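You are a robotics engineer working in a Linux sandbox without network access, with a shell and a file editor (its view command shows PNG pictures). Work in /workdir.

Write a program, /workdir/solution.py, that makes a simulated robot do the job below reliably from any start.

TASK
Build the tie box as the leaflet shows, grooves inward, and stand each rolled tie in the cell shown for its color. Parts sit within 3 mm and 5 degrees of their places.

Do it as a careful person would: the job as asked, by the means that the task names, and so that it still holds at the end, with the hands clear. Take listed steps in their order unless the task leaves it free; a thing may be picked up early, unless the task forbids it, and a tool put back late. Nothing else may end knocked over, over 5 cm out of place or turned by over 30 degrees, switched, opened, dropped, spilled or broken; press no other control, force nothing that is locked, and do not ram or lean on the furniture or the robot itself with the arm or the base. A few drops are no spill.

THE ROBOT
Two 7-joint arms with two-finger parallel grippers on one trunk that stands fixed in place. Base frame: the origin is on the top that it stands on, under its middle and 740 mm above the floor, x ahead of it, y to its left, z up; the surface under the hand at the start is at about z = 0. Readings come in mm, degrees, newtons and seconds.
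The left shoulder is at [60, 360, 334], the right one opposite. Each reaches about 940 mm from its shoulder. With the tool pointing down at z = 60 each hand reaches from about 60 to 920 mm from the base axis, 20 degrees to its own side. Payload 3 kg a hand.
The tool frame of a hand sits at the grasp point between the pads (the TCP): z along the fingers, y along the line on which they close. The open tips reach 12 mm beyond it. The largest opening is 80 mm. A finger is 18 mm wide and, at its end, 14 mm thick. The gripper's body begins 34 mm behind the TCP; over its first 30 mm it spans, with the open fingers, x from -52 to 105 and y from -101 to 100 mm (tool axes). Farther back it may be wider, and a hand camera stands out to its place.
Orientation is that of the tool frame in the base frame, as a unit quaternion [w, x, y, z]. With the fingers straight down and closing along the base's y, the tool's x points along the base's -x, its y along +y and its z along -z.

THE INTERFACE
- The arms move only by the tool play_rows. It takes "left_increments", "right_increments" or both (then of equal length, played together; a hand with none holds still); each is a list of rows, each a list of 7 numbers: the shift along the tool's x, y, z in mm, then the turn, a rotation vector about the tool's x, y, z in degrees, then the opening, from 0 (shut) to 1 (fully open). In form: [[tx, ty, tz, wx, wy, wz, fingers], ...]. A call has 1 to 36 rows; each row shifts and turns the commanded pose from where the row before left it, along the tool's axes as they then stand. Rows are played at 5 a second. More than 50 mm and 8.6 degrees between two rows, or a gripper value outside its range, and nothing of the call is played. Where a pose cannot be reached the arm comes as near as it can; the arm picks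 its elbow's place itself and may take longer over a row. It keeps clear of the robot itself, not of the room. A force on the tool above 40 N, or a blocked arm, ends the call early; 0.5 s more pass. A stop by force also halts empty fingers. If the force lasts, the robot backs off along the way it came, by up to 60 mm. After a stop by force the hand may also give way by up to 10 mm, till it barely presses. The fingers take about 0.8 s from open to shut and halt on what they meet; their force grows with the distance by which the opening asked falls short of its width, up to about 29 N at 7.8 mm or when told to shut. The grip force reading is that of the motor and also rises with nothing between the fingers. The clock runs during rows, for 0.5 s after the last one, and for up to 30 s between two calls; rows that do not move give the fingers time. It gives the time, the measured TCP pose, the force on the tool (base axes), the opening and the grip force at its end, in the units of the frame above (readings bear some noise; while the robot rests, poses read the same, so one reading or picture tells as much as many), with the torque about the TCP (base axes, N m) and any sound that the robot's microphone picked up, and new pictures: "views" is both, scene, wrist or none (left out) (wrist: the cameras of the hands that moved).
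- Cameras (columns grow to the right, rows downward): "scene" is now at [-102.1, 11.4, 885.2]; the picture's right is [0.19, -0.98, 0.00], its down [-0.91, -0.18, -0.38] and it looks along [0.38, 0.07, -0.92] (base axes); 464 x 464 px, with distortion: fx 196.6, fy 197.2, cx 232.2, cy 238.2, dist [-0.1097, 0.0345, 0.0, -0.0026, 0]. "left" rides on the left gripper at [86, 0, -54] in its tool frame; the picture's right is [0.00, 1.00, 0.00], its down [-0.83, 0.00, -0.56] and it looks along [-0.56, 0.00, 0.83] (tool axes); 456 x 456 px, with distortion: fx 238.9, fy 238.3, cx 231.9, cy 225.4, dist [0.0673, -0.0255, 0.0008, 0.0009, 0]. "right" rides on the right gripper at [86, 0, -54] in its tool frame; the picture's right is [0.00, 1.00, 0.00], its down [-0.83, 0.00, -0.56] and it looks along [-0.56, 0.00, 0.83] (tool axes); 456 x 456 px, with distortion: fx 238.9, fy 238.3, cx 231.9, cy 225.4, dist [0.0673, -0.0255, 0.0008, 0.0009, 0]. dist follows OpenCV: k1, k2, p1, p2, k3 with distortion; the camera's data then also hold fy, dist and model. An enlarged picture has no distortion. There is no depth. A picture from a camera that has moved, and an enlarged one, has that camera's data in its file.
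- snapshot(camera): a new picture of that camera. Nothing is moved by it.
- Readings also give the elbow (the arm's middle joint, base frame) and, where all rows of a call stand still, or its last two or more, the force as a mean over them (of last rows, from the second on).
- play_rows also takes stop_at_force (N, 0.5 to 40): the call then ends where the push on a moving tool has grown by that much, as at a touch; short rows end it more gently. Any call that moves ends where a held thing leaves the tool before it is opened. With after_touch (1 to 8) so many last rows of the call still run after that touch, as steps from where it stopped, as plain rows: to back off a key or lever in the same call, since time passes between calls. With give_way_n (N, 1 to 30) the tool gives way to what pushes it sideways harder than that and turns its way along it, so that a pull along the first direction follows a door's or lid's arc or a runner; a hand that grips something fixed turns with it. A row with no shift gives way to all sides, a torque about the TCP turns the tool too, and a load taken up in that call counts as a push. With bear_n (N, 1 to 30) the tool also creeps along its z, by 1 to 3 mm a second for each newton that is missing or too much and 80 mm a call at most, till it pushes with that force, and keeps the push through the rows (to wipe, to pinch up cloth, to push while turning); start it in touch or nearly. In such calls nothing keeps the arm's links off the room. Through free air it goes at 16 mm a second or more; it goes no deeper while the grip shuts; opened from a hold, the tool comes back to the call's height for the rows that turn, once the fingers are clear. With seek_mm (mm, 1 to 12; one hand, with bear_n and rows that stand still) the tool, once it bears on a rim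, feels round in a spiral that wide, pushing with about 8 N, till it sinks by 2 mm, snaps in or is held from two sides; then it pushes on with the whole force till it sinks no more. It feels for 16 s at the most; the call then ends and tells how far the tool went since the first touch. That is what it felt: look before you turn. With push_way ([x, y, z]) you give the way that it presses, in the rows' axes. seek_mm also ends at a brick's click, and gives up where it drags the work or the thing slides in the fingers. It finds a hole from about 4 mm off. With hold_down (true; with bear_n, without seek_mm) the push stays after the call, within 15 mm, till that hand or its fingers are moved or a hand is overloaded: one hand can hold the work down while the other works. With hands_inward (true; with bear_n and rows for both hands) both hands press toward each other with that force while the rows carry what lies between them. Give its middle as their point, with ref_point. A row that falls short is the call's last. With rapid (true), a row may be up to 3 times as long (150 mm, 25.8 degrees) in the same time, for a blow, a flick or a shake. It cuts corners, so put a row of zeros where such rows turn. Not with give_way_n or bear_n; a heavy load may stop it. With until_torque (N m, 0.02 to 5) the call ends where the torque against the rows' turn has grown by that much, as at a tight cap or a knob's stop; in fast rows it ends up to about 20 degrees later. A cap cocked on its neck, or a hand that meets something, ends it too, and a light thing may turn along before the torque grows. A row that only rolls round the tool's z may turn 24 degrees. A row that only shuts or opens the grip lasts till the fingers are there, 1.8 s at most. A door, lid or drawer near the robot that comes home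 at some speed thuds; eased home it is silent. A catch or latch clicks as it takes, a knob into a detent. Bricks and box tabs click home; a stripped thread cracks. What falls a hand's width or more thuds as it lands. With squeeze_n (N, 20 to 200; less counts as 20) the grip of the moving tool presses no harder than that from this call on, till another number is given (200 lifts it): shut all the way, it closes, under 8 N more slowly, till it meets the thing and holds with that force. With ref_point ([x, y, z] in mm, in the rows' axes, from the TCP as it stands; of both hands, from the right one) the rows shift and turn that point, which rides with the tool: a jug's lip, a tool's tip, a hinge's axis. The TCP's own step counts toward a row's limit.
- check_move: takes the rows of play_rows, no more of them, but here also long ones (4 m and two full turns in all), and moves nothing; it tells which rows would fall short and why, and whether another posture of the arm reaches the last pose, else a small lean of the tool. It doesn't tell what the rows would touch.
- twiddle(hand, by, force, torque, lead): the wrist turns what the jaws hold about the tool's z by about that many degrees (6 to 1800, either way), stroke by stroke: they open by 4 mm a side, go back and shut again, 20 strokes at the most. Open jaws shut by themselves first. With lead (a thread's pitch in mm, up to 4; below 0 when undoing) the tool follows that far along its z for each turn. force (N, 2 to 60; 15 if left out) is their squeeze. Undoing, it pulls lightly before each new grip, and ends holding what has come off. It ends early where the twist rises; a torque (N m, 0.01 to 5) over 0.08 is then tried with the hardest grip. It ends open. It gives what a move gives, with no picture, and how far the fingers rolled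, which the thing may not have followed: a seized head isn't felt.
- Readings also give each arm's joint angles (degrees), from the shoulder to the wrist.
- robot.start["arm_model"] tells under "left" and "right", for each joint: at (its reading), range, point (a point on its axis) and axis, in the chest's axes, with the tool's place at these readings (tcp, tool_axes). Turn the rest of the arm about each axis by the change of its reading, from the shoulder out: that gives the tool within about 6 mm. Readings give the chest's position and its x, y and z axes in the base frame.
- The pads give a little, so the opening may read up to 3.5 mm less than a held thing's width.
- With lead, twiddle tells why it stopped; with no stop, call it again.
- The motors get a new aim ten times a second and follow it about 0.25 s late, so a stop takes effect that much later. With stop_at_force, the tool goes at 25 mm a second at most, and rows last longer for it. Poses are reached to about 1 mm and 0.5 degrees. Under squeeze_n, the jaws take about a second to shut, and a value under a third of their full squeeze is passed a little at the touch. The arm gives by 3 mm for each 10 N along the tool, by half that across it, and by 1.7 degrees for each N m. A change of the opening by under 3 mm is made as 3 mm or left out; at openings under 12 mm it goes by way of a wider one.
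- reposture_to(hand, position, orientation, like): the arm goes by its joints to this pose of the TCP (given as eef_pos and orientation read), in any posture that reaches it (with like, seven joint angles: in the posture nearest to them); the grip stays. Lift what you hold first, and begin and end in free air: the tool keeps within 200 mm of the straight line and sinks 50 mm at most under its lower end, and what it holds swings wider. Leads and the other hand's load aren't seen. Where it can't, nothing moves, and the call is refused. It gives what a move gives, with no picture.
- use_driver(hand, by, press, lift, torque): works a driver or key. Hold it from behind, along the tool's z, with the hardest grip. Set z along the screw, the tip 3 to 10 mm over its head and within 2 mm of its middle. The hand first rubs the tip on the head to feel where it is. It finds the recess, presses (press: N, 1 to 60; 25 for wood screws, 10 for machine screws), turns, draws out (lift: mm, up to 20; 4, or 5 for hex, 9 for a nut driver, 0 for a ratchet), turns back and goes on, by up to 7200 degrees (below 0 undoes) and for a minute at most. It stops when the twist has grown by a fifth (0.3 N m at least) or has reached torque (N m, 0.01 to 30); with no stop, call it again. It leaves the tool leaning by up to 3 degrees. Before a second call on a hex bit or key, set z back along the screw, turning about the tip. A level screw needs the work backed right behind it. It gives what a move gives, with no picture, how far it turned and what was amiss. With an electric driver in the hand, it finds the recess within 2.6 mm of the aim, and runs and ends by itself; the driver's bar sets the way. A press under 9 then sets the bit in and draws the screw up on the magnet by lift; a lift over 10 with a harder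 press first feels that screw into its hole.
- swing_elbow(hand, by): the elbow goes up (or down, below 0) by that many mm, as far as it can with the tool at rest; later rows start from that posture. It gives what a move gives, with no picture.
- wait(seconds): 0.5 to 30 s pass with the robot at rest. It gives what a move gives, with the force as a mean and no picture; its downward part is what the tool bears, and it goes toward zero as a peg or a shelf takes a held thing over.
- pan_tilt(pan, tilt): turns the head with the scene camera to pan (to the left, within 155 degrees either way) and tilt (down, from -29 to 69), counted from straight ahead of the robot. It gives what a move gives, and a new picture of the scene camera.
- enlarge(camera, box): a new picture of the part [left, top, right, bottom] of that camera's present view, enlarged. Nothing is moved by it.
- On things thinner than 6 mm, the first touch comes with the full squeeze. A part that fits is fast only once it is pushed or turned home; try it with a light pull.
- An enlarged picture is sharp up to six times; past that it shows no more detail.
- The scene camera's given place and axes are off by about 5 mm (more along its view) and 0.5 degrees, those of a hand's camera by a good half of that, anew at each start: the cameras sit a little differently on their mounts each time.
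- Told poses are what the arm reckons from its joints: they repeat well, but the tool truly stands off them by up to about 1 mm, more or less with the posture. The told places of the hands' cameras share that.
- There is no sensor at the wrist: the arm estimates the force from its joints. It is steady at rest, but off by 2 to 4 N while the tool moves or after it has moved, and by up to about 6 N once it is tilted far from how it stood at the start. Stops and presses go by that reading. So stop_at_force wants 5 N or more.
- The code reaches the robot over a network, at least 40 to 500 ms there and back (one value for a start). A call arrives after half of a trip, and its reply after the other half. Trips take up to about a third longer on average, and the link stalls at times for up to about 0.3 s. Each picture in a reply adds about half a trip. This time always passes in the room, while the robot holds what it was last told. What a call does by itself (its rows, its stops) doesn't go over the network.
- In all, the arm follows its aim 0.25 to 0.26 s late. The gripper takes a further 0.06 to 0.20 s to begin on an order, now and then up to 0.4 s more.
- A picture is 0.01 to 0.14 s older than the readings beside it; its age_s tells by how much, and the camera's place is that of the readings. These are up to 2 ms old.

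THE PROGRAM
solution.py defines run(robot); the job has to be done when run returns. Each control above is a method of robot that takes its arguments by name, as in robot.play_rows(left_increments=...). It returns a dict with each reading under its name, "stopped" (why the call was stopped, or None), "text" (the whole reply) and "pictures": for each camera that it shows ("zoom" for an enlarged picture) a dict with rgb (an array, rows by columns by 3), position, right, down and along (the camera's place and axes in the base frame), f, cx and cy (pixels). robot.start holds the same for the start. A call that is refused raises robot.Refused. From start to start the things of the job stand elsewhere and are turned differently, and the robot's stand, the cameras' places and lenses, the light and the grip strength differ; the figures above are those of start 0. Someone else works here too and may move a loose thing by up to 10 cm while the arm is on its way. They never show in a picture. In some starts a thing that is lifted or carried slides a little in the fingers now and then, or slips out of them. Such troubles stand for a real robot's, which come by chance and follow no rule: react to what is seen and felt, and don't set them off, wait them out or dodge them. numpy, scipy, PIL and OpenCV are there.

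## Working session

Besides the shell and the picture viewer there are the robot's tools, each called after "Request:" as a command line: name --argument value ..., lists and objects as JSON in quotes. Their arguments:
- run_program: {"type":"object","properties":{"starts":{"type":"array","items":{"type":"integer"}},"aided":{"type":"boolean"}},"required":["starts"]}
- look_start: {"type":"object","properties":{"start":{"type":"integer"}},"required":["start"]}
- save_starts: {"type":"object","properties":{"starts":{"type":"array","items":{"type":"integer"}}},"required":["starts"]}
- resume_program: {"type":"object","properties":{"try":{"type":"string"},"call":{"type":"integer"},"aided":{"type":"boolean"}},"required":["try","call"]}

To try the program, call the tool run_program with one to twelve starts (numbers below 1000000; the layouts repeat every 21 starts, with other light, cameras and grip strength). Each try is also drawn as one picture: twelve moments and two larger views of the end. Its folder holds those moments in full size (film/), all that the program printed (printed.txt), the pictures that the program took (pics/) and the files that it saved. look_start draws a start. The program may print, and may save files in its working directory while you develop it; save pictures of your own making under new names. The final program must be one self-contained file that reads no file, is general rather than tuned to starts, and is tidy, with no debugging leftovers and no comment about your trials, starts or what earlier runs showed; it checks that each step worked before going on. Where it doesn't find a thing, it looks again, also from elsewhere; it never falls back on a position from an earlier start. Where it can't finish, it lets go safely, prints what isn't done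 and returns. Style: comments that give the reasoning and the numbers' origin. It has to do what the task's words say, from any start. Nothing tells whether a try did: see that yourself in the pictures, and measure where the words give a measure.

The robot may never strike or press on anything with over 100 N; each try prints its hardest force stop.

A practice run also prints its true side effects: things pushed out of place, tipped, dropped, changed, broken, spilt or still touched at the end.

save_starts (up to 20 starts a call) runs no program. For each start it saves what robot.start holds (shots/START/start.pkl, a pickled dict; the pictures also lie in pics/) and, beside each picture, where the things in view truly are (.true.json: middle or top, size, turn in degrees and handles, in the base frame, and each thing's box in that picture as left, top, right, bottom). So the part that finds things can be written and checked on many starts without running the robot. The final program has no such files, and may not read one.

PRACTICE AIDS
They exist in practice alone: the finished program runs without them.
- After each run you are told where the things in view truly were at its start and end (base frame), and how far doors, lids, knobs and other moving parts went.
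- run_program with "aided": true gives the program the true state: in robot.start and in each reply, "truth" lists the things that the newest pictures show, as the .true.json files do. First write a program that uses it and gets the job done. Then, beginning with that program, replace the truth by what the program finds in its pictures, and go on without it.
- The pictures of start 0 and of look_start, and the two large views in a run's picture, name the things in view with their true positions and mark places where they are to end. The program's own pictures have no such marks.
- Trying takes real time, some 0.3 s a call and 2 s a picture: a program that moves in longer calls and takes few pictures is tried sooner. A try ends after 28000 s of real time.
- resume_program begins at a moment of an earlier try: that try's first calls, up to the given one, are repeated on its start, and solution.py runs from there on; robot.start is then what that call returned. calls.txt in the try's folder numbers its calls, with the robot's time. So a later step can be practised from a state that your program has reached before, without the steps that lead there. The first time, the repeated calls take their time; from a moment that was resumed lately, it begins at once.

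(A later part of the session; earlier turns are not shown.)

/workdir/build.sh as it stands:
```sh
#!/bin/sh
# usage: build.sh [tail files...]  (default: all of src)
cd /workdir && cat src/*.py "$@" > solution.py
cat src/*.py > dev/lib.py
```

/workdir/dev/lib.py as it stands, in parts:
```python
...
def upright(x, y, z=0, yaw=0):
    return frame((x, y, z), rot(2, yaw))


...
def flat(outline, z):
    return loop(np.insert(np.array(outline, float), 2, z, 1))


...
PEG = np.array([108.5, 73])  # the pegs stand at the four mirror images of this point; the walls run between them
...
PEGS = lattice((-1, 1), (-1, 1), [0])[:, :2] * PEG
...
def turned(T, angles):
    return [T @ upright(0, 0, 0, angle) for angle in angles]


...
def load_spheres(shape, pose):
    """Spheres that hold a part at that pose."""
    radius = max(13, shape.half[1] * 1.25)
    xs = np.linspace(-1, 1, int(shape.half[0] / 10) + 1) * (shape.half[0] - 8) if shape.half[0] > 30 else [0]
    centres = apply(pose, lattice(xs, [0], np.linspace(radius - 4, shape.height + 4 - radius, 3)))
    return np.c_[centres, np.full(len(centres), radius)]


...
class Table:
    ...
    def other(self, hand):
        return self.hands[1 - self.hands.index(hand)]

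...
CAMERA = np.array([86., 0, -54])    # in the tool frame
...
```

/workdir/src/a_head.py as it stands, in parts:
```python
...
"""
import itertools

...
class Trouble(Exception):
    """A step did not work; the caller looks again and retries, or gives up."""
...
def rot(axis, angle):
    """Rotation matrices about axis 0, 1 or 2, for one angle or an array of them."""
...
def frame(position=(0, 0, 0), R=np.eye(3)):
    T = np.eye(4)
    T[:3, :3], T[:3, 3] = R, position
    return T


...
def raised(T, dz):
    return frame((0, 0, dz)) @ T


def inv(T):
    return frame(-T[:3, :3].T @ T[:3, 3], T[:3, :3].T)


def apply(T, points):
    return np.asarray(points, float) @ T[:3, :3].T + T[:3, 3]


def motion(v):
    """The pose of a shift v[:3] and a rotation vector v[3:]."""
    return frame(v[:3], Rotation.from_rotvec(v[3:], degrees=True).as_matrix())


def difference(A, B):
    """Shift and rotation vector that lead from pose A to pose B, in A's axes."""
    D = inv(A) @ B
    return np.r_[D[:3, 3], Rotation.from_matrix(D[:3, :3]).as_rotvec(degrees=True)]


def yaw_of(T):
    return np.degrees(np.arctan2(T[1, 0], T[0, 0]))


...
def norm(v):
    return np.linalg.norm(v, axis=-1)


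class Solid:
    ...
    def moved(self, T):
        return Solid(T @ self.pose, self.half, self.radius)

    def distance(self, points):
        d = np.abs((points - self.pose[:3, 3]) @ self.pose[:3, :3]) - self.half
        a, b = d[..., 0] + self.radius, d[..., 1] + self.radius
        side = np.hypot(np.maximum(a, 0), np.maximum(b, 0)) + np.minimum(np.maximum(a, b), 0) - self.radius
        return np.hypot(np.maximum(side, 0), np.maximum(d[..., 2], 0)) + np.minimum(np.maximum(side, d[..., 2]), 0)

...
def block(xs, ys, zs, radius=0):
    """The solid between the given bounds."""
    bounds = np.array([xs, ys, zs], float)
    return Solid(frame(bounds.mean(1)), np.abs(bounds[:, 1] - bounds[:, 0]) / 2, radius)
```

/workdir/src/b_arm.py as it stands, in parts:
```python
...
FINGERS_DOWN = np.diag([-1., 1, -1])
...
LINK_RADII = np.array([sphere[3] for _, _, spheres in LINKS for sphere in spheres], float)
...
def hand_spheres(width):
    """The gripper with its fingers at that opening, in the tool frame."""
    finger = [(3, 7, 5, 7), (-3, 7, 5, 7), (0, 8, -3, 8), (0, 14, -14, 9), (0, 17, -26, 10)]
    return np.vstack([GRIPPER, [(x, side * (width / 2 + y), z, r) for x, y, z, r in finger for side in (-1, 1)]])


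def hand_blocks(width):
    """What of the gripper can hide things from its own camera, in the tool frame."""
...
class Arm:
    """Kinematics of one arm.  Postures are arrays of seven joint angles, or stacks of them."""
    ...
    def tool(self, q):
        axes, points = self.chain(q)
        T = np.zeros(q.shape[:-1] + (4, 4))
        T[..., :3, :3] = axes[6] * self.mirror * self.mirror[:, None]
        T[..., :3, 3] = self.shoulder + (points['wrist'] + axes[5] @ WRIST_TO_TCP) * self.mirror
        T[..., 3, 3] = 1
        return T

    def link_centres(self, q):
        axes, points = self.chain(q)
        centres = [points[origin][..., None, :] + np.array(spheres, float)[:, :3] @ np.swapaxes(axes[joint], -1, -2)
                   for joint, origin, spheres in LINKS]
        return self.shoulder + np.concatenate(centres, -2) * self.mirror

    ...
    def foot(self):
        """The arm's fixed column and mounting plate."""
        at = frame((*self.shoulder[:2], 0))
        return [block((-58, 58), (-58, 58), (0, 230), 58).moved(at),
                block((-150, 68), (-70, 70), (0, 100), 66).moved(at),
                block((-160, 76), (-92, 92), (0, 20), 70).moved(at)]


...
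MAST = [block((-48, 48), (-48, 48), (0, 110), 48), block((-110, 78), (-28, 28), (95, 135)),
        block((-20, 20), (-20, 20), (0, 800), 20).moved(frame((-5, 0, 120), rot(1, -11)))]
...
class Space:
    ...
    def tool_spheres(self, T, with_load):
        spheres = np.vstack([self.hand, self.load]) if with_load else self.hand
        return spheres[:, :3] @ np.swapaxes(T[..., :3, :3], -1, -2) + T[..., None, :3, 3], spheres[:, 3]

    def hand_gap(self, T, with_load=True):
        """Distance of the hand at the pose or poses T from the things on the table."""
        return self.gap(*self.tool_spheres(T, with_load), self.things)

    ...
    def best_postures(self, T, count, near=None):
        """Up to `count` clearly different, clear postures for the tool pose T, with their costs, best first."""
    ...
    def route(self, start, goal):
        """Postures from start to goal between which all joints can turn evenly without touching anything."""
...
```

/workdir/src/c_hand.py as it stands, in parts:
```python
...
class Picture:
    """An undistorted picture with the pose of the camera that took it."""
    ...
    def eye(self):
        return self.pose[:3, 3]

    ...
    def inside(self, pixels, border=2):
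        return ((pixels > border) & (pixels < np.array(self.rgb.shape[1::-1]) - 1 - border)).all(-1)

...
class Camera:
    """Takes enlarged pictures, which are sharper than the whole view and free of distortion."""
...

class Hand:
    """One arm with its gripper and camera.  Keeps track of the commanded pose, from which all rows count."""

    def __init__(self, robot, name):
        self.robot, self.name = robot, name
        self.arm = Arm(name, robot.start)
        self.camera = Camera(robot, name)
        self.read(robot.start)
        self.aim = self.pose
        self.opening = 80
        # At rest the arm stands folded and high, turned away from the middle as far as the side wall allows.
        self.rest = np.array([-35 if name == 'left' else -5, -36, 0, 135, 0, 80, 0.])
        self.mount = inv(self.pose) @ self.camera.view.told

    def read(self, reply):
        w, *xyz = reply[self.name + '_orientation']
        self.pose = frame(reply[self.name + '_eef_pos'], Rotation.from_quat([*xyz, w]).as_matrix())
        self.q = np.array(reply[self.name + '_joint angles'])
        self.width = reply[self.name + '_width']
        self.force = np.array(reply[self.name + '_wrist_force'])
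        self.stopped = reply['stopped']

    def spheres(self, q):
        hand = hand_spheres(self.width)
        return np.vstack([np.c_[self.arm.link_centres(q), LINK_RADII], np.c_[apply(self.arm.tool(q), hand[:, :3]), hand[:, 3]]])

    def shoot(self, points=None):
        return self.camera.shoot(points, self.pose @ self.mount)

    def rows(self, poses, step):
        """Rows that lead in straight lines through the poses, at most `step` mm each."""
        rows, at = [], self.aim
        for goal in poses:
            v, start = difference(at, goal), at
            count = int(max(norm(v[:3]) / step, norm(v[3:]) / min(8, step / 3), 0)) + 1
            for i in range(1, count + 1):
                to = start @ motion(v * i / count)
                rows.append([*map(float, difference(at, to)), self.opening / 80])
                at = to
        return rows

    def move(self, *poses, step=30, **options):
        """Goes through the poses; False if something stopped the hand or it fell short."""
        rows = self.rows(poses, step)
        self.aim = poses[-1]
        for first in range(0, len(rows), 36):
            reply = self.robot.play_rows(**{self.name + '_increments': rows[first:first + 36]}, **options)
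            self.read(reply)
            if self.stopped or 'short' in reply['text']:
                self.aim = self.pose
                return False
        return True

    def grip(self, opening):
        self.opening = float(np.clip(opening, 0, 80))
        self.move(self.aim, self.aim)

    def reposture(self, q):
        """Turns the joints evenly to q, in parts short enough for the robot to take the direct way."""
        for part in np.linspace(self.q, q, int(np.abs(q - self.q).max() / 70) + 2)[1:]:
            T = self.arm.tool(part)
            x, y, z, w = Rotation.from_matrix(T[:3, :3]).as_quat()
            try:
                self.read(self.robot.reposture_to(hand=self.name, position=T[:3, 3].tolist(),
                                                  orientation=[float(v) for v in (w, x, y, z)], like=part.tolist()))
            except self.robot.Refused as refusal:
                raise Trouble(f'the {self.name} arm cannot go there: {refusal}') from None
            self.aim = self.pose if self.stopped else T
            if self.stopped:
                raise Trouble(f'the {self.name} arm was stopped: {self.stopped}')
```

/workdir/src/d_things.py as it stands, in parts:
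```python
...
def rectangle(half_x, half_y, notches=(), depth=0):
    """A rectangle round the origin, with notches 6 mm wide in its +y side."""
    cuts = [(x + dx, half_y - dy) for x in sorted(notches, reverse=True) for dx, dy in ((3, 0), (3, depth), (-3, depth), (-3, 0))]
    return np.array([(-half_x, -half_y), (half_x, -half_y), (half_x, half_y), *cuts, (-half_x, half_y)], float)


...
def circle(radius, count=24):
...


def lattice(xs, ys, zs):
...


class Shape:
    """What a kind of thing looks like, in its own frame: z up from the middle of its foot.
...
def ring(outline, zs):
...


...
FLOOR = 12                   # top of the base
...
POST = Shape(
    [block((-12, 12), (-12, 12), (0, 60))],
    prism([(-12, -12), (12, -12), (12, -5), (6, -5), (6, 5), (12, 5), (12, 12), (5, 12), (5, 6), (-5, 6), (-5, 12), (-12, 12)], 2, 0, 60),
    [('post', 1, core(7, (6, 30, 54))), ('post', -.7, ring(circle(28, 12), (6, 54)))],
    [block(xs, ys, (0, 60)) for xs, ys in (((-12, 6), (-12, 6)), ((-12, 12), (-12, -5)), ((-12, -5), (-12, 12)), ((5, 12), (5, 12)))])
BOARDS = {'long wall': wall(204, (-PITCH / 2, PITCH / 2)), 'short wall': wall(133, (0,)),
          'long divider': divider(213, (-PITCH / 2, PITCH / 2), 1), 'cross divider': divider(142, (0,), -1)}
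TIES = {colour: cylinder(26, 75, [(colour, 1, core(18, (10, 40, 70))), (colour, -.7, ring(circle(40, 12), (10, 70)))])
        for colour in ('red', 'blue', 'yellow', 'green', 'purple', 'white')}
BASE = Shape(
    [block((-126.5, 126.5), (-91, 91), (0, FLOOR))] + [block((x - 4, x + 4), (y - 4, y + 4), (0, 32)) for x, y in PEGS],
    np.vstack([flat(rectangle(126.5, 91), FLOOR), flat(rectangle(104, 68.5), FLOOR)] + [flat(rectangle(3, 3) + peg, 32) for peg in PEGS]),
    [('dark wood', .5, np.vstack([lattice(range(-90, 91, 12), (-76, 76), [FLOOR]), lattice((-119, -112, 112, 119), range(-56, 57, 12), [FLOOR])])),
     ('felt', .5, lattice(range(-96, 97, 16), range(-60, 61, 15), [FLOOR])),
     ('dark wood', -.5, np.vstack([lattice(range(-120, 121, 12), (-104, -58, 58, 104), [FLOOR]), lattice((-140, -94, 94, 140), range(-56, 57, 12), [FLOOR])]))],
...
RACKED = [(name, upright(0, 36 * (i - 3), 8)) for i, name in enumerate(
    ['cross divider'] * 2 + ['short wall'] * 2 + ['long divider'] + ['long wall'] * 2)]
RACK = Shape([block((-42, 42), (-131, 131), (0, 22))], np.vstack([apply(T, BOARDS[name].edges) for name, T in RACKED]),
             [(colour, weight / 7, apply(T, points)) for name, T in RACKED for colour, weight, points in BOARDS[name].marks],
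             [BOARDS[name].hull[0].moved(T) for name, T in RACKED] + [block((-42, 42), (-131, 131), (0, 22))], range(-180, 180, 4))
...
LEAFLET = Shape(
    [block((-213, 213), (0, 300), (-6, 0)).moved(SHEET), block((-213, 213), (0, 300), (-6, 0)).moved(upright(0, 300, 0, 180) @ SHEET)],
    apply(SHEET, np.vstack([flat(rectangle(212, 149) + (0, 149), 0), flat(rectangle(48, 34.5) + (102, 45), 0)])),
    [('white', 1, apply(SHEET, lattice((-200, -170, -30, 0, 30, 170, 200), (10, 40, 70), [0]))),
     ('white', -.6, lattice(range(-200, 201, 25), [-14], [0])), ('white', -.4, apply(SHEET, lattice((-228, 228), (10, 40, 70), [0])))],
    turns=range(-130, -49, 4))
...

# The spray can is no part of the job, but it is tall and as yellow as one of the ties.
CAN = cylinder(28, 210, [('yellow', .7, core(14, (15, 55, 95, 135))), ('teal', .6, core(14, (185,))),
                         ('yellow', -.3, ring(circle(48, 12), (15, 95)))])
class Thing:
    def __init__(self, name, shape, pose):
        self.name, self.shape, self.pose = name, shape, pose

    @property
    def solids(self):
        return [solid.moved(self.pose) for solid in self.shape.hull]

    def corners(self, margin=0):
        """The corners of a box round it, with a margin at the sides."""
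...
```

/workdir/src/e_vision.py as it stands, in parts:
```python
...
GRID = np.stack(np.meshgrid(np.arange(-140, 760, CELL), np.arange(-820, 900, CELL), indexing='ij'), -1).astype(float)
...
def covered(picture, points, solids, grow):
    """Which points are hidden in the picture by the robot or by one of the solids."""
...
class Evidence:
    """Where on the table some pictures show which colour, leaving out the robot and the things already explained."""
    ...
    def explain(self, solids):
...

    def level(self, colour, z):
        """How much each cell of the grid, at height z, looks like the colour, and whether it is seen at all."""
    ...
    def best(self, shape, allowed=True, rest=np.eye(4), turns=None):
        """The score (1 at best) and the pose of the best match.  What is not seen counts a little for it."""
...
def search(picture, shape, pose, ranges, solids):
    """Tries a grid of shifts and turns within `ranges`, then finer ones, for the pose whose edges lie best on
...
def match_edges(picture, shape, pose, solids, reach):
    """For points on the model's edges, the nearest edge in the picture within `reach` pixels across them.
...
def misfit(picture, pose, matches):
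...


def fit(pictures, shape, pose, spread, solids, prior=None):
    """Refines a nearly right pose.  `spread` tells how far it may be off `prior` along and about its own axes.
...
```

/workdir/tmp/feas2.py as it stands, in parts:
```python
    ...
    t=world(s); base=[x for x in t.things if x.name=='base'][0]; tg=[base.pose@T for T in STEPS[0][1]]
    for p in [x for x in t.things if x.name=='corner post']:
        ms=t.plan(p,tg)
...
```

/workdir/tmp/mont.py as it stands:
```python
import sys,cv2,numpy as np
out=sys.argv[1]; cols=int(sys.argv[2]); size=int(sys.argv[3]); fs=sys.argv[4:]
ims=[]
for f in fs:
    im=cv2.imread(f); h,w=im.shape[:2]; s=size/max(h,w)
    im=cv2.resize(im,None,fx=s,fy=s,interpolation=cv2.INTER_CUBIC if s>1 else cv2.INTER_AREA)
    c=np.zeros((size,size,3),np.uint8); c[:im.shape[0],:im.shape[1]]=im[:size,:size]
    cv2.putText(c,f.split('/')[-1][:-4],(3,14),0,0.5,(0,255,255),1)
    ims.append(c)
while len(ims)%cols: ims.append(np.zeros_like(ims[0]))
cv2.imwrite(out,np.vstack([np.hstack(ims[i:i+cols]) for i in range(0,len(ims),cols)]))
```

```bash
cd /workdir && python - <<'E'
s=open('src/c_hand.py').read()
old=s[s.index("class Hand:"):]
new='''class Hand:
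    """One arm with its gripper and camera.  Keeps track of the commanded pose, from which all rows count."""

    def __init__(self, robot, name):
        self.robot, self.name = robot, name
        self.arm = Arm(name, robot.start)
        self.camera = Camera(robot, name)
        self.read(robot.start)
        self.aim, self.opening = self.pose, 80
        self.mount, self.mounts = inv(self.pose) @ self.camera.view.told, []
        self.held, self.in_hand = None, None    # the thing in the jaws and its pose in the tool frame
        # At rest the arm stands folded and high, turned away from the middle as far as the side wall allows.
        self.rest = np.array([-35 if name == 'left' else -5, -36, 0, 135, 0, 80, 0.])

    def read(self, reply):
        w, *xyz = reply[self.name + '_orientation']
        self.pose = frame(reply[self.name + '_eef_pos'], Rotation.from_quat([*xyz, w]).as_matrix())
        self.q = np.array(reply[self.name + '_joint angles'])
        self.width = reply[self.name + '_width']
        self.force = np.array(reply[self.name + '_wrist_force'])
        self.stopped, self.text = reply['stopped'], reply['text']

    def spheres(self, q):
        hand = hand_spheres(self.width)
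        return np.vstack([np.c_[self.arm.link_centres(q), LINK_RADII], np.c_[apply(self.arm.tool(q), hand[:, :3]), hand[:, 3]]])

    def shoot(self, points=None):
        """A picture.  It tells the camera's axes more finely than the readings tell the tool's, so they are taken over."""
        picture = self.camera.shoot(points, self.pose @ self.mount)
        if len(self.mounts) < 5:
            self.mounts.append(difference(self.mount, inv(self.pose) @ picture.told))
            self.mount = self.mount @ motion(self.mounts[-1] / len(self.mounts))
        self.pose = picture.told @ inv(self.mount)
        return picture

    def rows(self, poses, step):
        """Rows that lead in straight lines through the poses, at most `step` mm each."""
        rows, at = [], self.aim
        for goal in poses:
            v, start = difference(at, goal), at
            count = int(max(norm(v[:3]) / step, norm(v[3:]) / min(8, step / 3))) + 1
            for i in range(1, count + 1):
                to = start @ motion(v * i / count)
                rows.append([*map(float, difference(at, to)), self.opening / 80])
                at = to
        return rows

    def move(self, *poses, step=20, **options):
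        """Goes through the poses; False if something stopped the hand or it fell short."""
        rows = self.rows(poses, step)
        self.aim = poses[-1]
        for first in range(0, len(rows), 36):
            self.read(self.robot.play_rows(**{self.name + '_increments': rows[first:first + 36]}, **options))
            if self.stopped or 'short' in self.text:
                self.aim = self.pose
                return False
        return True

    def grip(self, opening):
        self.opening = float(np.clip(opening, 0, 80))
        self.move(self.aim, self.aim)

    def reposture(self, q):
        """Turns the joints evenly to q, in parts short enough for the robot to take the direct way."""
        for part in np.linspace(self.q, q, int(np.abs(q - self.q).max() / 70) + 2)[1:]:
            T = self.arm.tool(part)
            x, y, z, w = Rotation.from_matrix(T[:3, :3]).as_quat()
            try:
                self.read(self.robot.reposture_to(hand=self.name, position=T[:3, 3].tolist(),
                                                  orientation=[float(v) for v in (w, x, y, z)], like=part.tolist()))
            except self.robot.Refused as refusal:
                raise Trouble(f'the {self.name} arm cannot go there: {refusal}') from None
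            self.aim = self.pose if self.stopped else T
            if self.stopped:
                raise Trouble(f'the {self.name} arm was stopped: {self.stopped}')
'''
open('src/c_hand.py','w').write(s.replace(old,new))
s=open('src/d_things.py').read()
s=s.replace("""        self.name, self.shape, self.pose = name, shape, pose

    @property""","""        self.name, self.shape, self.pose = name, shape, pose
        self.seat = None      # its place in the base's frame, once it is in the box
        self.blur = np.inf    # mm per pixel of the picture that gave the pose

    @property""")
s+='''

def together(things, origin):
    """One shape for things that stand together, in the frame `origin`."""
    parts = [(thing.shape, inv(origin) @ thing.pose) for thing in things]
    return Shape([solid.moved(T) for shape, T in parts for solid in shape.hull],
                 np.vstack([apply(T, shape.edges) for shape, T in parts]),
                 [(colour, weight / len(parts), apply(T, points)) for shape, T in parts for colour, weight, points in shape.marks],
                 [solid.moved(T) for shape, T in parts for solid in shape.blocks], range(-180, 180, 4))
'''
open('src/d_things.py','w').write(s)
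s=open('src/e_vision.py').read()
s+='''

def calibrate(camera, pictures, base, solids, camera_spread, base_spread):
    """Finds how the camera truly sits, from pictures of the base, and corrects the base's pose with it."""
    matches = []
    for picture in pictures:
        pose = search(picture, BASE, base.pose, (16, 16, 0, 0, 0, 3), solids)[1]
        pose = fit([picture], BASE, pose, (9, 9, 6, 1, 1, 3), solids)[0]
        matches.append(match_edges(picture, BASE, pose, solids, 2))
    # Besides, each view may be off a little by itself, as the arm's told poses are.
    spread = np.r_[camera_spread, base_spread, np.tile([.3] * 3 + [.06] * 3, len(pictures))]

    def errors(scaled):
        v = (scaled * spread).reshape(-1, 6)
        for picture, own in zip(pictures, v[2:]):
            picture.pose = picture.told @ motion(v[0] + own)
        pixels = np.concatenate([misfit(picture, base.pose @ motion(v[1]), m) for picture, m in zip(pictures, matches)])
        return np.r_[np.arcsinh(3 * pixels) / 3, scaled]

    result = least_squares(errors, np.zeros(len(spread)))
    if np.mean(np.abs(result.fun[:-len(spread)]) < .4) < .7 or min(len(m[0]) for m in matches) < 25:
        raise Trouble(f'the {camera.name} camera does not see the base clearly')
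    v = (result.x * spread).reshape(-1, 6)
    camera.correction, base.pose = motion(v[0]), base.pose @ motion(v[1])
    for picture in pictures:
        picture.pose = picture.told @ camera.correction
    return result, v
'''
open('src/e_vision.py','w').write(s)
E
cat > src/g_look.py <<'E'


# ---------------------------------------------------------------------------------------------- looking about

LOOSE = {**{colour + ' tie': (shape, 1) for colour, shape in TIES.items()}, 'corner post': (POST, 4)}
# Where the scene camera cannot see: before the shoulders, round the mast and beside the arms' feet.
BLIND_SPOTS = [(190, -440), (100, 0), (200, 420), (0, -100), (0, 100), (60, -240), (60, 240), (200, -600), (480, -300), (400, 60)]


class Lookout(Table):
    """Moves the arms about and keeps the poses of all things up to date."""

    def __init__(self, robot):
        super().__init__([Hand(robot, name) for name in ('left', 'right')])
        self.robot, self.scene = robot, Camera(robot, 'scene')
        self.base = self.rack = self.leaflet = None
        self.on_table = True

    def named(self, name):
        return [thing for thing in self.things if thing.name == name]

    def hiders(self, *but):
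        return self.solids(*but) + [solid.moved(hand.pose @ hand.in_hand) for hand in self.hands
                                    if hand.held and hand.held not in but for solid in hand.held.shape.hull]

    def mask(self, picture, hand=None, tool=None):
        """Notes in the picture what parts of the robot may be in view."""
        picture.screens = [(solid, 6) for solid in MAST + self.hands[0].arm.foot() + self.hands[1].arm.foot()]
        picture.spheres = np.vstack([h.spheres(h.q)[:14 if h is hand else None] for h in self.hands]) + (0, 0, 0, 8)
        if hand:
            picture.screens += [(solid.moved(tool), 1.5) for solid in hand_blocks(hand.width)]
        return picture

    def shoot(self, hand=None, points=None):
        """A picture of the points by the hand's camera, or by the scene camera."""
        picture = (hand or self.scene).shoot(points)
        return self.mask(picture, hand, hand and hand.pose)

    def share_seen(self, picture, points, *but):
        ahead = (points - picture.eye) @ picture.pose[:3, 2] > 15
        return np.mean(ahead & picture.inside(picture.pixels(points)) & ~covered(picture, points, self.hiders(*but), 0))

    def travel(self, hand, q):
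        """Brings the arm to the posture q, after the other one has got out of the way."""
        for mover, goal in (self.other(hand), self.other(hand).rest), (hand, q):
            if np.abs(mover.q - goal).max() > .7:
                idle = self.other(mover)
                load = mover.held and load_spheres(mover.held.shape, mover.in_hand)
                for posture in self.space(mover, mover.width, (), load, idle.spheres(idle.q)).route(mover.q, goal):
                    mover.reposture(posture)

    def viewpoints(self, hand, points, distance, but=()):
        """Postures from which the hand's camera sees the points, as (cost, posture, tool pose), best first."""
        space, found = self.space(hand, hand.width), []
        view = copy.copy(hand.camera.view)
        # The fingers leave the view free from -9 to 51 degrees off the tool's z.
        centre = CAMERA + distance * rot(1, -21)[:, 2]
        for yaw, lean, roll in itertools.product(range(0, 360, 30), (21, 0, 45), (0, -25, 25)):
            R = rot(2, yaw) @ FINGERS_DOWN @ rot(1, lean) @ rot(0, roll)
            T = frame(points.mean(0) - R @ centre, R)
            if (lean == 21 or not roll) and space.hand_gap(T) > 35 and space.tool_spheres(T, False)[0][:, 2].min() > 125:
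                view.pose = T @ hand.mount
                cost = 150 * (1 - self.share_seen(self.mask(view, hand, T), points, *but)) + .8 * np.hypot(lean - 21, roll)
                found += [(cost + more, q, T) for more, q in space.best_postures(T, 1, hand.q)]
        return sorted(found, key=lambda option: option[0])

    def go_and_see(self, points, distance, but=(), rank=0):
        """Brings the hand that sees the points best to its viewpoint, or to a later choice, and returns that hand."""
        options = [(cost + 25 * (np.abs(self.other(hand).q - self.other(hand).rest).max() > 1), hand, q)
                   for hand in self.hands for cost, q, _ in self.viewpoints(hand, points, distance, but)[:12]]
        if not options:
            raise Trouble('no camera gets a view')
        _, hand, q = sorted(options, key=lambda option: option[0])[3 * rank % len(options)]
        self.travel(hand, q)
        return hand

    def locate(self, picture, thing, reach, turns=(0,), turn=0):
        """Measures a thing that stands within `reach` mm and `turn` degrees of its pose, turned by one of `turns`."""
        shape, solids = thing.shape, self.hiders(thing)
        tries = sorted((search(picture, shape, pose, (reach, reach, 0, 0, 0, turn), solids) for pose in turned(thing.pose, turns)),
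                       key=lambda found: -found[0])
        fits = [fit([picture], shape, pose, (5, 5, 0, 0, 0, turn), solids) for _, pose in tries[:4]]
        return max(fits, key=lambda result: result[1] * result[2])

    def take_stock(self, hand, pictures):
        """Checks the ties and posts that these pictures show, forgets those that are gone and finds missing ones."""
        evidence = Evidence(pictures)
        loose = [thing for thing in self.things if thing.name in LOOSE and thing.seat is None]
        evidence.explain(self.hiders(*loose))

        def sharpest(thing):
            shares = [self.share_seen(picture, apply(thing.pose, thing.shape.marks[0][2]), thing) for picture in pictures]
            picture = pictures[int(np.argmax(shares))]
            return picture, max(shares), norm(thing.pose[:3, 3] - picture.eye) / picture.f

        def measure(thing, pose):
            if thing.shape is POST:    # its grooves show only in an enlargement
                thing.pose = pose
                picture = self.shoot(hand, thing.corners(16))
                thing.pose, share, _ = self.locate(picture, thing, 8, range(0, 360, 30), 15)
            else:
                thing.pose = pose
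                thing.pose, share, _ = self.locate(sharpest(thing)[0], thing, 7)
            thing.blur = sharpest(thing)[2]
            return share

        for name, (shape, count) in LOOSE.items():
            for thing in self.named(name):
                _, share, blur = sharpest(thing)
                if thing in loose and share > .7 and blur < 2.5:
                    score, pose = evidence.best(shape, norm(GRID - thing.pose[:2, 3]) < 25)
                    if score < .35:
                        self.things.remove(thing)
                        continue
                    if blur < .5 * thing.blur or norm(pose[:2, 3] - thing.pose[:2, 3]) > 12:
                        measure(thing, pose)
                evidence.explain(thing.solids)
            while len(self.named(name)) + sum(bool(h.held) and h.held.name == name for h in self.hands) < count:
                room = np.min([solid.distance(np.dstack([GRID, np.full(GRID.shape[:2], 10)])) for solid in self.solids()], 0)
                score, pose = evidence.best(shape, self.on_table & (room > shape.half[0] - 6))
                if score < .56:
                    break
                self.things.append(Thing(name, shape, pose))
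                measure(self.things[-1], pose)
                evidence.explain(self.things[-1].solids)

    def missing(self):
        held = [hand.held.name for hand in self.hands if hand.held]
        return [name for name, (_, count) in LOOSE.items() if len(self.named(name)) + held.count(name) < count]

    def overview(self):
        """Three enlargements of the scene camera that together show the table."""
        return [self.shoot(None, lattice((-60, 600), (y - 270, y + 270), (0, 75))) for y in (-380, 70, 500)]

    def search_table(self):
        """Looks for missing ties and posts with the hands' cameras."""
        for rank in range(2):
            for x, y in BLIND_SPOTS:
                if self.missing():
                    hand = self.go_and_see(ring(circle(35, 8) + (x, y), [30]), 270, rank=rank)
                    self.take_stock(hand, [self.shoot(hand)])
        if self.missing():
            raise Trouble('cannot find: ' + ', '.join(self.missing()))

    def survey(self):
        """Finds the table's edges and everything on it, and calibrates the cameras."""
        for hand in self.hands:    # up and back, away from whatever may stand on the table
            x, y, z = hand.pose[:3, 3]
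            hand.move(raised(hand.pose, 40), frame((min(x, x / 2 + 280), y, max(z, 390)), hand.pose[:3, :3]), step=45)
        left = self.hands[0]
        self.travel(left, self.hands[1].rest)    # so it hides the least

        evidence = Evidence([self.shoot()])
        green = cv2.blur(evidence.level('table', 0)[0], (9, 9)) > .8
        xs, ys = GRID[green.sum(1) > 25, 0, 0], GRID[0, green.sum(0) > 25, 1]
        self.on_table = ((GRID > (xs[0], ys[0])) & (GRID < (xs[-1], ys[-1]))).all(-1)
        # The table stands against the back wall and 200 mm from the wall on the right.
        self.room = [block((xs[-1], 2000), (-2000, 2000), (-100, 1500)), block((-900, 2000), (-2000, ys[0] - 170), (-100, 1500))]
        score, pose = evidence.best(CAN, self.on_table)
        if score > .55:
            self.things.append(Thing('spray can', CAN, pose))

        tiles = self.overview()
        evidence = Evidence(tiles)
        for name, shape in ('leaflet', LEAFLET), ('base', BASE), ('rack', RACK):
            score, pose = evidence.best(shape, self.on_table)
            self.things.append(Thing(name, shape, pose))
            evidence.explain([solid.moved(pose) for solid in shape.blocks])
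        self.leaflet, self.base, self.rack = self.things[-3:]
        self.things += [Thing(name, BOARDS[name], self.rack.pose @ T) for name, T in RACKED]

        for hand in self.hands:
            pictures, taken = [], []
            options = self.viewpoints(hand, apply(self.base.pose, ring(rectangle(104, 68), [FLOOR])), 250, [self.base])
            for _ in range(4):    # good views, as unlike each other as can be
                _, q, T = min(options, key=lambda o: o[0] - 1.5 * min([norm(difference(t, o[2])[3:]) for t in taken], default=0))
                self.travel(hand, q)
                taken.append(T)
                pictures.append(self.shoot(hand, self.base.corners(25)))
            calibrate(hand.camera, pictures, self.base, self.solids(self.base), [3] * 3 + [.4] * 3, (15, 15, .3, .03, .03, 3))
        calibrate(self.scene, tiles[1:2], self.base, self.solids(self.base), [6] * 3 + [.6] * 3, [.01] * 6)
        return tiles
E
sed -i 's/^import itertools/import copy\nimport itertools/' src/a_head.py
cat > dev/exp1.py <<'E'

import pickle,time
np.set_printoptions(precision=2,suppress=True,linewidth=200)
_cal=calibrate
def calibrate(camera,pictures,base,*a):
    r,v=_cal(camera,pictures,base,*a); n=len(v)*6
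    print(camera.name,v[0],'base',base.pose[:3,3],round(yaw_of(base.pose),2),'px',np.median(np.abs(r.fun[:-n])).round(3),len(r.fun),'own',np.abs(v[2:]).max(0))
    return r,v
def run(robot):
    j=Lookout(robot); tiles=j.survey()
    for h in j.hands: print(h.mount[:3,3],np.array(h.mounts))
    j.travel(j.hands[0],j.hands[1].rest)
    j.take_stock(None,j.overview())
    print(j.missing()); j.search_table()
    for t in j.things: print(t.name,t.pose[:3,3],round(yaw_of(t.pose),1),round(t.blur,2))
    # mast pictures
    for h in j.hands:
        pts=ring(circle(70,8)+(20,0),[110]); 
        seen=[]
        for lean,yaw,z in (60,0,110),(60,h.arm.side*60,110),(21,h.arm.side*30,110),(75,h.arm.side*30,100):
            R=rot(2,yaw)@rot(2,180)@FINGERS_DOWN@rot(1,21-(lean-21)); 
            for R in R, R@rot(2,180)@rot(1,42):
                T=frame(np.array((50,0,z))-R@(CAMERA+260*rot(1,-21)[:,2]),R); sp=j.space(h,80); o=sp.best_postures(T,1,h.q)
                if o and sp.hand_gap(T)>30:
                    j.travel(h,o[0][1]); j.shoot(h,lattice((-60,90),(-60,60),(0,180))); print('mast view',h.name,lean,yaw); break
    pickle.dump({h.name:h.camera.correction for h in j.hands},open('corr.pkl','wb'))
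E
./build.sh dev/exp1.py
```

```text
(no output)
```

Request:
run_program --starts '[9]'

```text
start 9: the program crashed; ended at 64 s after 38 calls; force stops 0; side effects: none; picture: runs/010_start9/film.png
truly, at the start (base frame, mm): tie box base middle [302.0, 27.0, 16.0], turned 5.0 degrees; corner post middle [435.0, -203.0, 30.0], turned 166.0 degrees; corner post middle [348.0, -307.0, 30.0], turned 1.0 degrees; corner post middle [234.0, -122.0, 30.0], turned -108.0 degrees; long wall middle [301.0, 388.0, 33.0], turned -25.0 degrees; long wall middle [286.0, 355.0, 33.0], turned -25.0 degrees; long divider middle [271.0, 322.0, 31.0], turned -25.0 degrees; short wall middle [256.0, 290.0, 33.0], turned -25.0 degrees; short wall middle [241.0, 257.0, 33.0], turned -25.0 degrees; cross divider middle [226.0, 224.0, 31.0], turned -25.0 degrees; cross divider middle [211.0, 191.0, 31.0], turned -25.0 degrees; red silk tie middle [497.0, -274.0, 38.0], turned 8.0 degrees; blue silk tie middle [346.0, -156.0, 38.0], turned 148.0 degrees; yellow silk tie middle [280.0, -338.0, 38.0], turned 2.0 degrees; green silk tie middle [479.0, -379.0, 38.0], turned 98.0 degrees; purple silk tie middle [51.0, -164.0, 38.0], turned -15.0 degrees
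truly, at the end (base frame, mm): tie box base middle [302.0, 27.0, 16.0], turned 5.0 degrees; corner post middle [176.0, -414.0, 30.0], turned -87.0 degrees; corner post middle [435.0, -203.0, 30.0], turned 166.0 degrees; corner post middle [234.0, -122.0, 30.0], turned -108.0 degrees; long wall middle [301.0, 388.0, 33.0], turned -25.0 degrees; long wall middle [286.0, 355.0, 33.0], turned -25.0 degrees; long divider middle [271.0, 322.0, 31.0], turned -25.0 degrees; short wall middle [256.0, 290.0, 33.0], turned -25.0 degrees; short wall middle [241.0, 257.0, 33.0], turned -25.0 degrees; cross divider middle [226.0, 224.0, 31.0], turned -25.0 degrees; cross divider middle [211.0, 191.0, 31.0], turned -25.0 degrees; red silk tie middle [497.0, -274.0, 38.0], turned 8.0 degrees; blue silk tie middle [346.0, -156.0, 38.0], turned 148.0 degrees; yellow silk tie middle [280.0, -338.0, 38.0], turned 2.0 degrees; purple silk tie middle [51.0, -164.0, 38.0], turned -15.0 degrees; panel holder middle [256.0, 290.0, 11.0], turned -115.0 degrees
left [-1.8   0.09  0.03 -0.49 -0.23 -0.59] base [301.41  27.71   0.18] -174.74 px 0.202 1900 own [0.29 0.42 0.31 0.05 0.04 0.03]
Traceback (most recent call last):
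  File "solution.py", line 1212, in run
    j=Lookout(robot); tiles=j.survey()
                            ~~~~~~~~^^
  File "solution.py", line 1197, in survey
    self.travel(hand, q)
    ~~~~~~~~~~~^^^^^^^^^
  File "solution.py", line 1070, in travel
    mover.reposture(posture)
    ~~~~~~~~~~~~~~~^^^^^^^^^
  File "solution.py", line 520, in reposture
    raise Trouble(f'the {self.name} arm cannot go there: {refusal}') from None
<run_path>.Trouble: the right arm cannot go there: it found no way there; nothing moved
```

```bash
cd /workdir; tail -22 runs/010_start9/calls.txt | tr '\n' ';'; ls runs/010_start9/pics/*.png | tr '\n' ' '; python tmp/mont.py tmp/m.png 4 456 $(ls runs/010_start9/pics/0[1-9]*.png | tail -8)
```

```text
16 24.1 s reposture_to;17 26.5 s reposture_to;18 28.9 s reposture_to;19 29.2 s enlarge;20 32.8 s reposture_to;21 35.3 s reposture_to;22 37.8 s reposture_to;23 39.9 s reposture_to;24 40.2 s enlarge;25 41.4 s reposture_to;26 43.7 s reposture_to;27 46.0 s reposture_to;28 48.2 s reposture_to;29 48.6 s enlarge;30 49.7 s reposture_to;31 52.2 s reposture_to;32 54.6 s reposture_to;33 57.1 s reposture_to;34 59.5 s reposture_to;35 59.8 s enlarge;36 61.0 s reposture_to;37 63.6 s reposture_to;runs/010_start9/pics/000_left.png runs/010_start9/pics/000_right.png runs/010_start9/pics/000_scene.png runs/010_start9/pics/006_zoom.png runs/010_start9/pics/007_zoom.png runs/010_start9/pics/008_zoom.png runs/010_start9/pics/009_zoom.png runs/010_start9/pics/012_zoom.png runs/010_start9/pics/016_zoom.png runs/010_start9/pics/018_zoom.png runs/010_start9/pics/023_zoom.png runs/010_start9/pics/030_zoom.png runs/010_start9/pics/037_zoom.png runs/010_start9/pics/044_zoom.png 
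```

View /workdir/tmp/m.png

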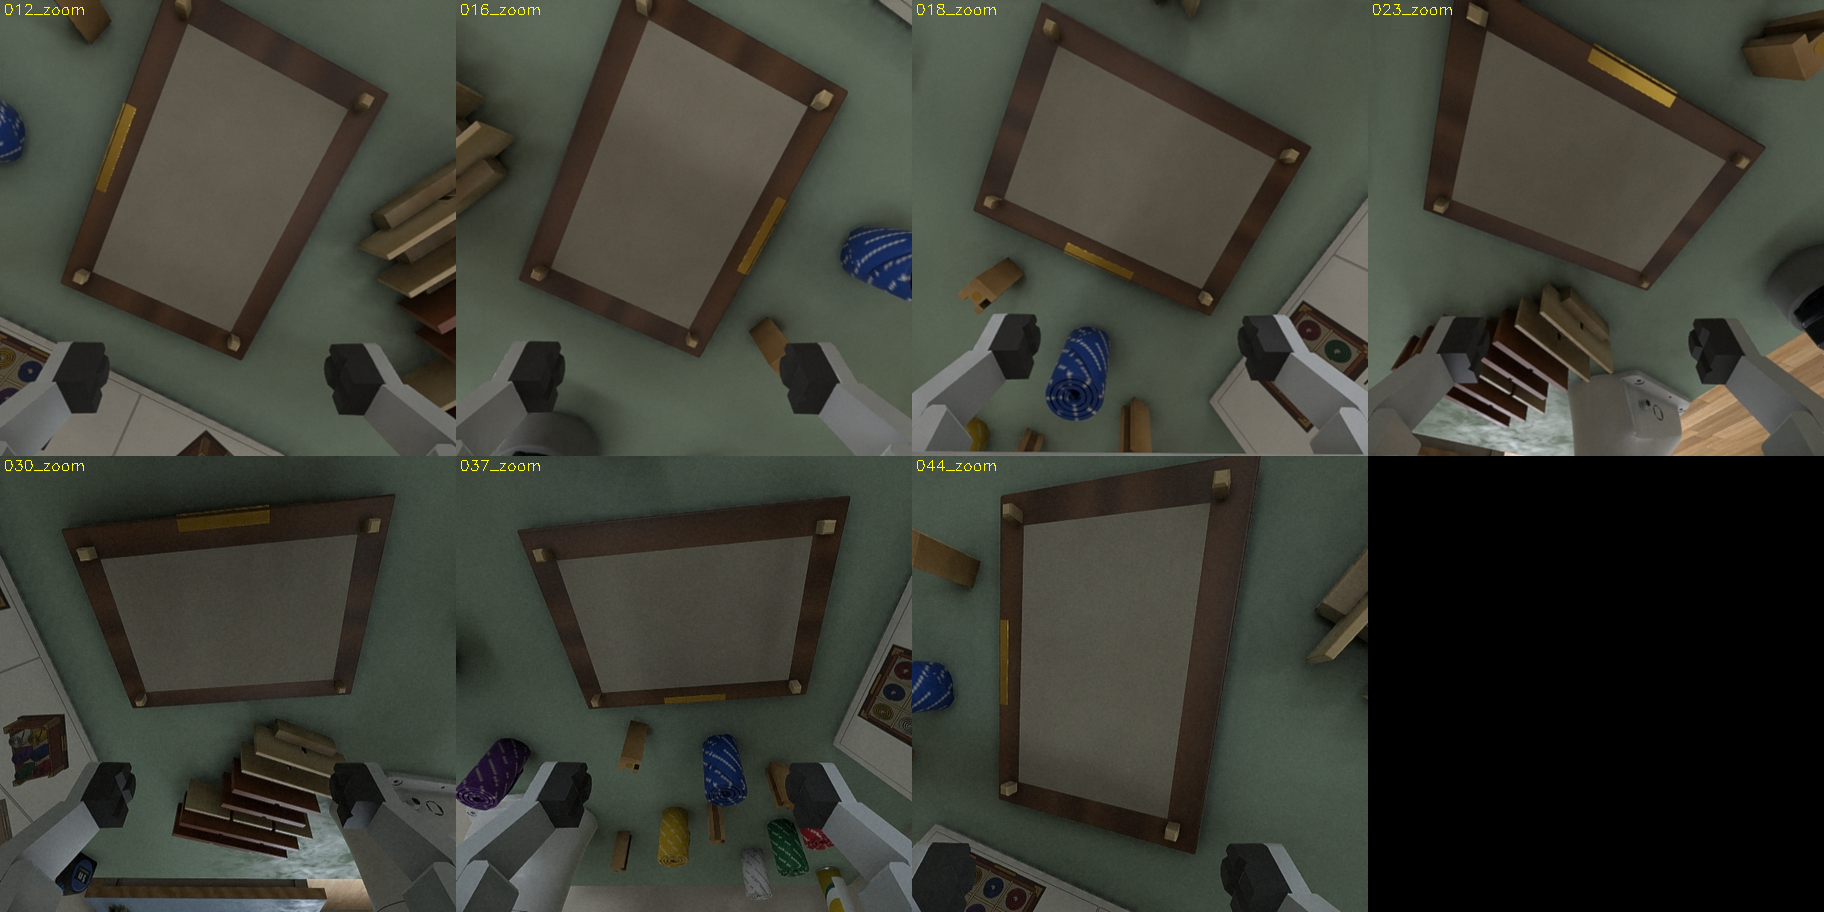

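```bash
cd /workdir && cat > tmp/res.py <<'E'
import sys,glob; sys.path.insert(0,'dev')
from util import *; from draw import *
fs=sorted(glob.glob('runs/010_start9/pics/0[1-9]*.png'))
ps=[Picture(load(f)) for f in fs]
B=upright(301.4,27.7,0,5.26)
def shape(a):
    return Shape(BASE.hull,np.vstack([flat(rectangle(a[0],a[1]),a[2]),flat(rectangle(104,68.5),12)]+[flat(rectangle(a[3],a[3])+np.sign(p)*a[4:6],a[6]) for p in PEGS]))
for p in ps:
    T=search(p,BASE,B,(10,10,0,0,0,2),[])[1]
    felt=Shape(BASE.hull,flat(rectangle(104,68.5),12))
    T,sh,n=fit([p],BASE,T,(9,9,6,1,1,3),[])
    T,_,_=fit([p],felt,T,(9,9,6,1,1,3),[])
    m=match_edges(p,BASE,T,[],2); e=misfit(p,T,m); P=m[0]
    # outward mm
    out=[]
    for name,sel,d in [('fx+',(P[:,0]==104),(1,0,0)),('fx-',(P[:,0]==-104),(-1,0,0)),('fy+',P[:,1]==68.5,(0,1,0)),('fy-',P[:,1]==-68.5,(0,-1,0)),
        ('ox+',P[:,0]==126.5,(1,0,0)),('ox-',P[:,0]==-126.5,(-1,0,0)),('oy+',P[:,1]==91,(0,1,0)),('oy-',P[:,1]==-91,(0,-1,0))]:
        g=((p.pixels(apply(T,P+d))-p.pixels(apply(T,P)))*m[1]).sum(1)
        v=-e[sel]/g[sel]; out.append(f'{name} {np.median(v):5.2f}±{np.std(v):.2f}' if sel.sum() else '')
    print(difference(B,T),round(sh,2),*out)
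E
python tmp/res.py
```

```text
[-4.1   1.91 -0.22  0.06  0.35 -0.55] 0.95 fx+  0.32±0.05 fx-  0.09±0.04 fy+ -0.19±0.05 fy- -0.14±0.04 ox+  0.48±0.11 ox-  0.56±0.06 oy+ -0.13±0.17 oy-  0.55±0.54
[ 4.35 -2.41 -0.3  -0.04 -0.36 -0.57] 0.93 fx+  0.09±0.03 fx-  0.30±0.04 fy+ -0.14±0.04 fy- -0.19±0.04 ox+  0.40±0.06 ox-  0.63±0.16 oy+  0.09±0.14 oy-  0.45±0.73
[ 2.17  3.59 -0.34  0.43 -0.13 -0.57] 0.93 fx+  0.21±0.05 fx-  0.14±0.05 fy+ -0.12±0.05 fy- -0.26±0.06 ox+  0.38±0.11 ox-  0.55±0.09 oy+  0.04±0.14 oy-  0.55±0.79
[-2.74 -2.51 -0.83 -0.92  0.22 -0.45] 0.91 fx+  0.07±0.13 fx-  0.10±0.16 fy+ -0.11±0.08 fy- -0.02±0.03 ox+  0.58±0.15 ox-  0.19±0.29 oy+ -0.35±0.30 oy- -0.56±0.71
[-1.13  0.1   6.92 -0.18  0.02 -0.34] 0.76 fx+  0.11±0.16 fx-  0.08±0.12 fy+ -0.10±0.15 fy- -0.02±0.05 ox+  0.30±0.24 ox-  0.69±0.21 oy+ -0.26±0.21 oy- -0.49±0.57
[-0.72 -2.52  7.27  0.05 -0.11 -0.3 ] 0.72 fx+  0.09±0.11 fx-  0.12±0.19 fy+ -0.02±0.06 fy- -0.11±0.13 ox+  0.43±0.20 ox-  0.40±0.22 oy+  1.02±0.75 oy-  0.07±0.31
[ 0.96 -0.06  6.53  0.47 -0.23 -0.27] 0.46 fx+  0.12±0.14 fx-  0.03±0.12 fy+ -0.02±0.04 fy- -0.06±0.12 ox+  0.32±0.32 ox-  0.29±0.13 oy+  0.54±0.69 oy-  0.12±0.34
```

```bash
cd /workdir && cat > tmp/res2.py <<'E'
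import sys,glob; sys.path.insert(0,'dev')
from util import *; from draw import *
fs=sorted(glob.glob('runs/010_start9/pics/0[1-9]*.png'))
ps=[Picture(load(f)) for f in fs]
B=upright(301.4,27.7,0,5.26)
sh=Shape(BASE.hull,np.vstack([flat(rectangle(126.5,91),12),flat(rectangle(103.5,68),12.4)]+[flat(rectangle(3,3)+p,32) for p in PEGS]))
Ts=[];Ms=[]
for p in ps:
    T=search(p,sh,B,(10,10,0,0,0,2),[])[1]; T=fit([p],sh,T,(9,9,9,1,1,3),[])[0]; T=fit([p],sh,T,(9,9,9,1,1,3),[])[0]
    m=match_edges(p,sh,T,[],2); P=m[0]; eye=apply(inv(T),p.eye)
    # only outer edges whose side face is not seen
    keep=~((P[:,2]==12)&(((np.abs(P[:,0])==126.5)&(eye[0]*np.sign(P[:,0])>120))|((np.abs(P[:,1])==91)&(eye[1]*np.sign(P[:,1])>85))|((P[:,1]==-91)&(np.abs(P[:,0])<40))))
    Ts.append(T); Ms.append((P[keep],m[1][keep],m[2][keep],0))
def deform(P,a):
    Q=P.copy(); o=P[:,2]==12; f=P[:,2]==12.4; g=P[:,2]==32
    Q[o,:2]*=a[0:2]/(126.5,91); Q[f,2]=a[2]; Q[f,1]*=a[7]/68
    c=np.sign(P[g,:2]); Q[g,:2]=(P[g,:2]-c*PEG)*a[3]/3+c*a[4:6]; Q[g,2]=a[6]
    return Q
def err(v):
    return np.concatenate([misfit(p,T@motion(v[8+6*i:14+6*i]),(deform(m[0],v[:8]),*m[1:])) for i,(p,T,m) in enumerate(zip(ps,Ts,Ms))])
r=least_squares(err,np.r_[126.5,91,12.4,3,108.5,73,32,68,np.zeros(6*len(ps))],loss='cauchy',f_scale=.2)
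print(r.x[:8],np.median(np.abs(r.fun))); print(np.sqrt(np.diag(np.linalg.inv(r.jac.T@r.jac)))[:8]*.15)
Ts=[T@motion(r.x[8+6*i:14+6*i]) for i,T in enumerate(Ts)]
for T in Ts: print(difference(B,T))
# hand-eye with scale
for idx in (range(4),range(4,7)):
    def e2(v):
        out=[]
        for i in idx:
            C=inv(ps[i].told)@Ts[i]; C[:3,3]*=1+v[12]/100
            d=difference(B@motion(v[6:12]),ps[i].told@motion(v[:6])@C); out.append(d*[1,1,1,4,4,4])
        return np.r_[np.concatenate(out),v[8]*.01]
    q=least_squares(e2,np.zeros(13)); print(q.x,'\n',q.fun[:-1].reshape(-1,6)/[1,1,1,4,4,4])
E
python tmp/res2.py
```

```text
[127.05  91.25  13.67   2.2  107.11  72.76  33.78  67.87] 0.08313760923429037
[0.03 0.03 0.06 0.03 0.08 0.05 0.14 0.01]
[-3.96  1.81 -0.25 -0.08  0.52 -0.54]
[ 4.2  -2.41 -0.36 -0.19 -0.39 -0.57]
[ 2.23  3.6  -0.45  0.25 -0.   -0.55]
[-2.64 -3.14 -1.1  -0.56  0.16 -0.44]
[-1.16 -0.52  6.64  0.17  0.12 -0.33]
[-0.68 -1.94  6.94 -0.39 -0.1  -0.3 ]
[ 0.95  0.54  6.1   0.01 -0.3  -0.22]
[ -2.69   5.79 -19.35  -0.36  -0.21  -0.17   0.23  -0.39   2.54  -0.14   0.07  -0.44   6.59] 
 [[-0.05  0.05  0.12 -0.    0.03  0.01]
 [ 0.04  0.01 -0.03  0.01 -0.03 -0.02]
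 [-0.01 -0.07 -0.09 -0.03 -0.01  0.  ]
 [ 0.02  0.01 -0.01  0.02  0.01  0.01]]
[   0.09   27.02 -119.76    0.27   -0.04   -0.17   -0.92   -1.49   -1.29   -0.1     0.01   -0.19   51.13] 
 [[-0.05 -0.   -0.14 -0.01 -0.   -0.02]
 [-0.   -0.01 -0.01  0.    0.    0.01]
 [ 0.05  0.01  0.15  0.01 -0.    0.01]]
```

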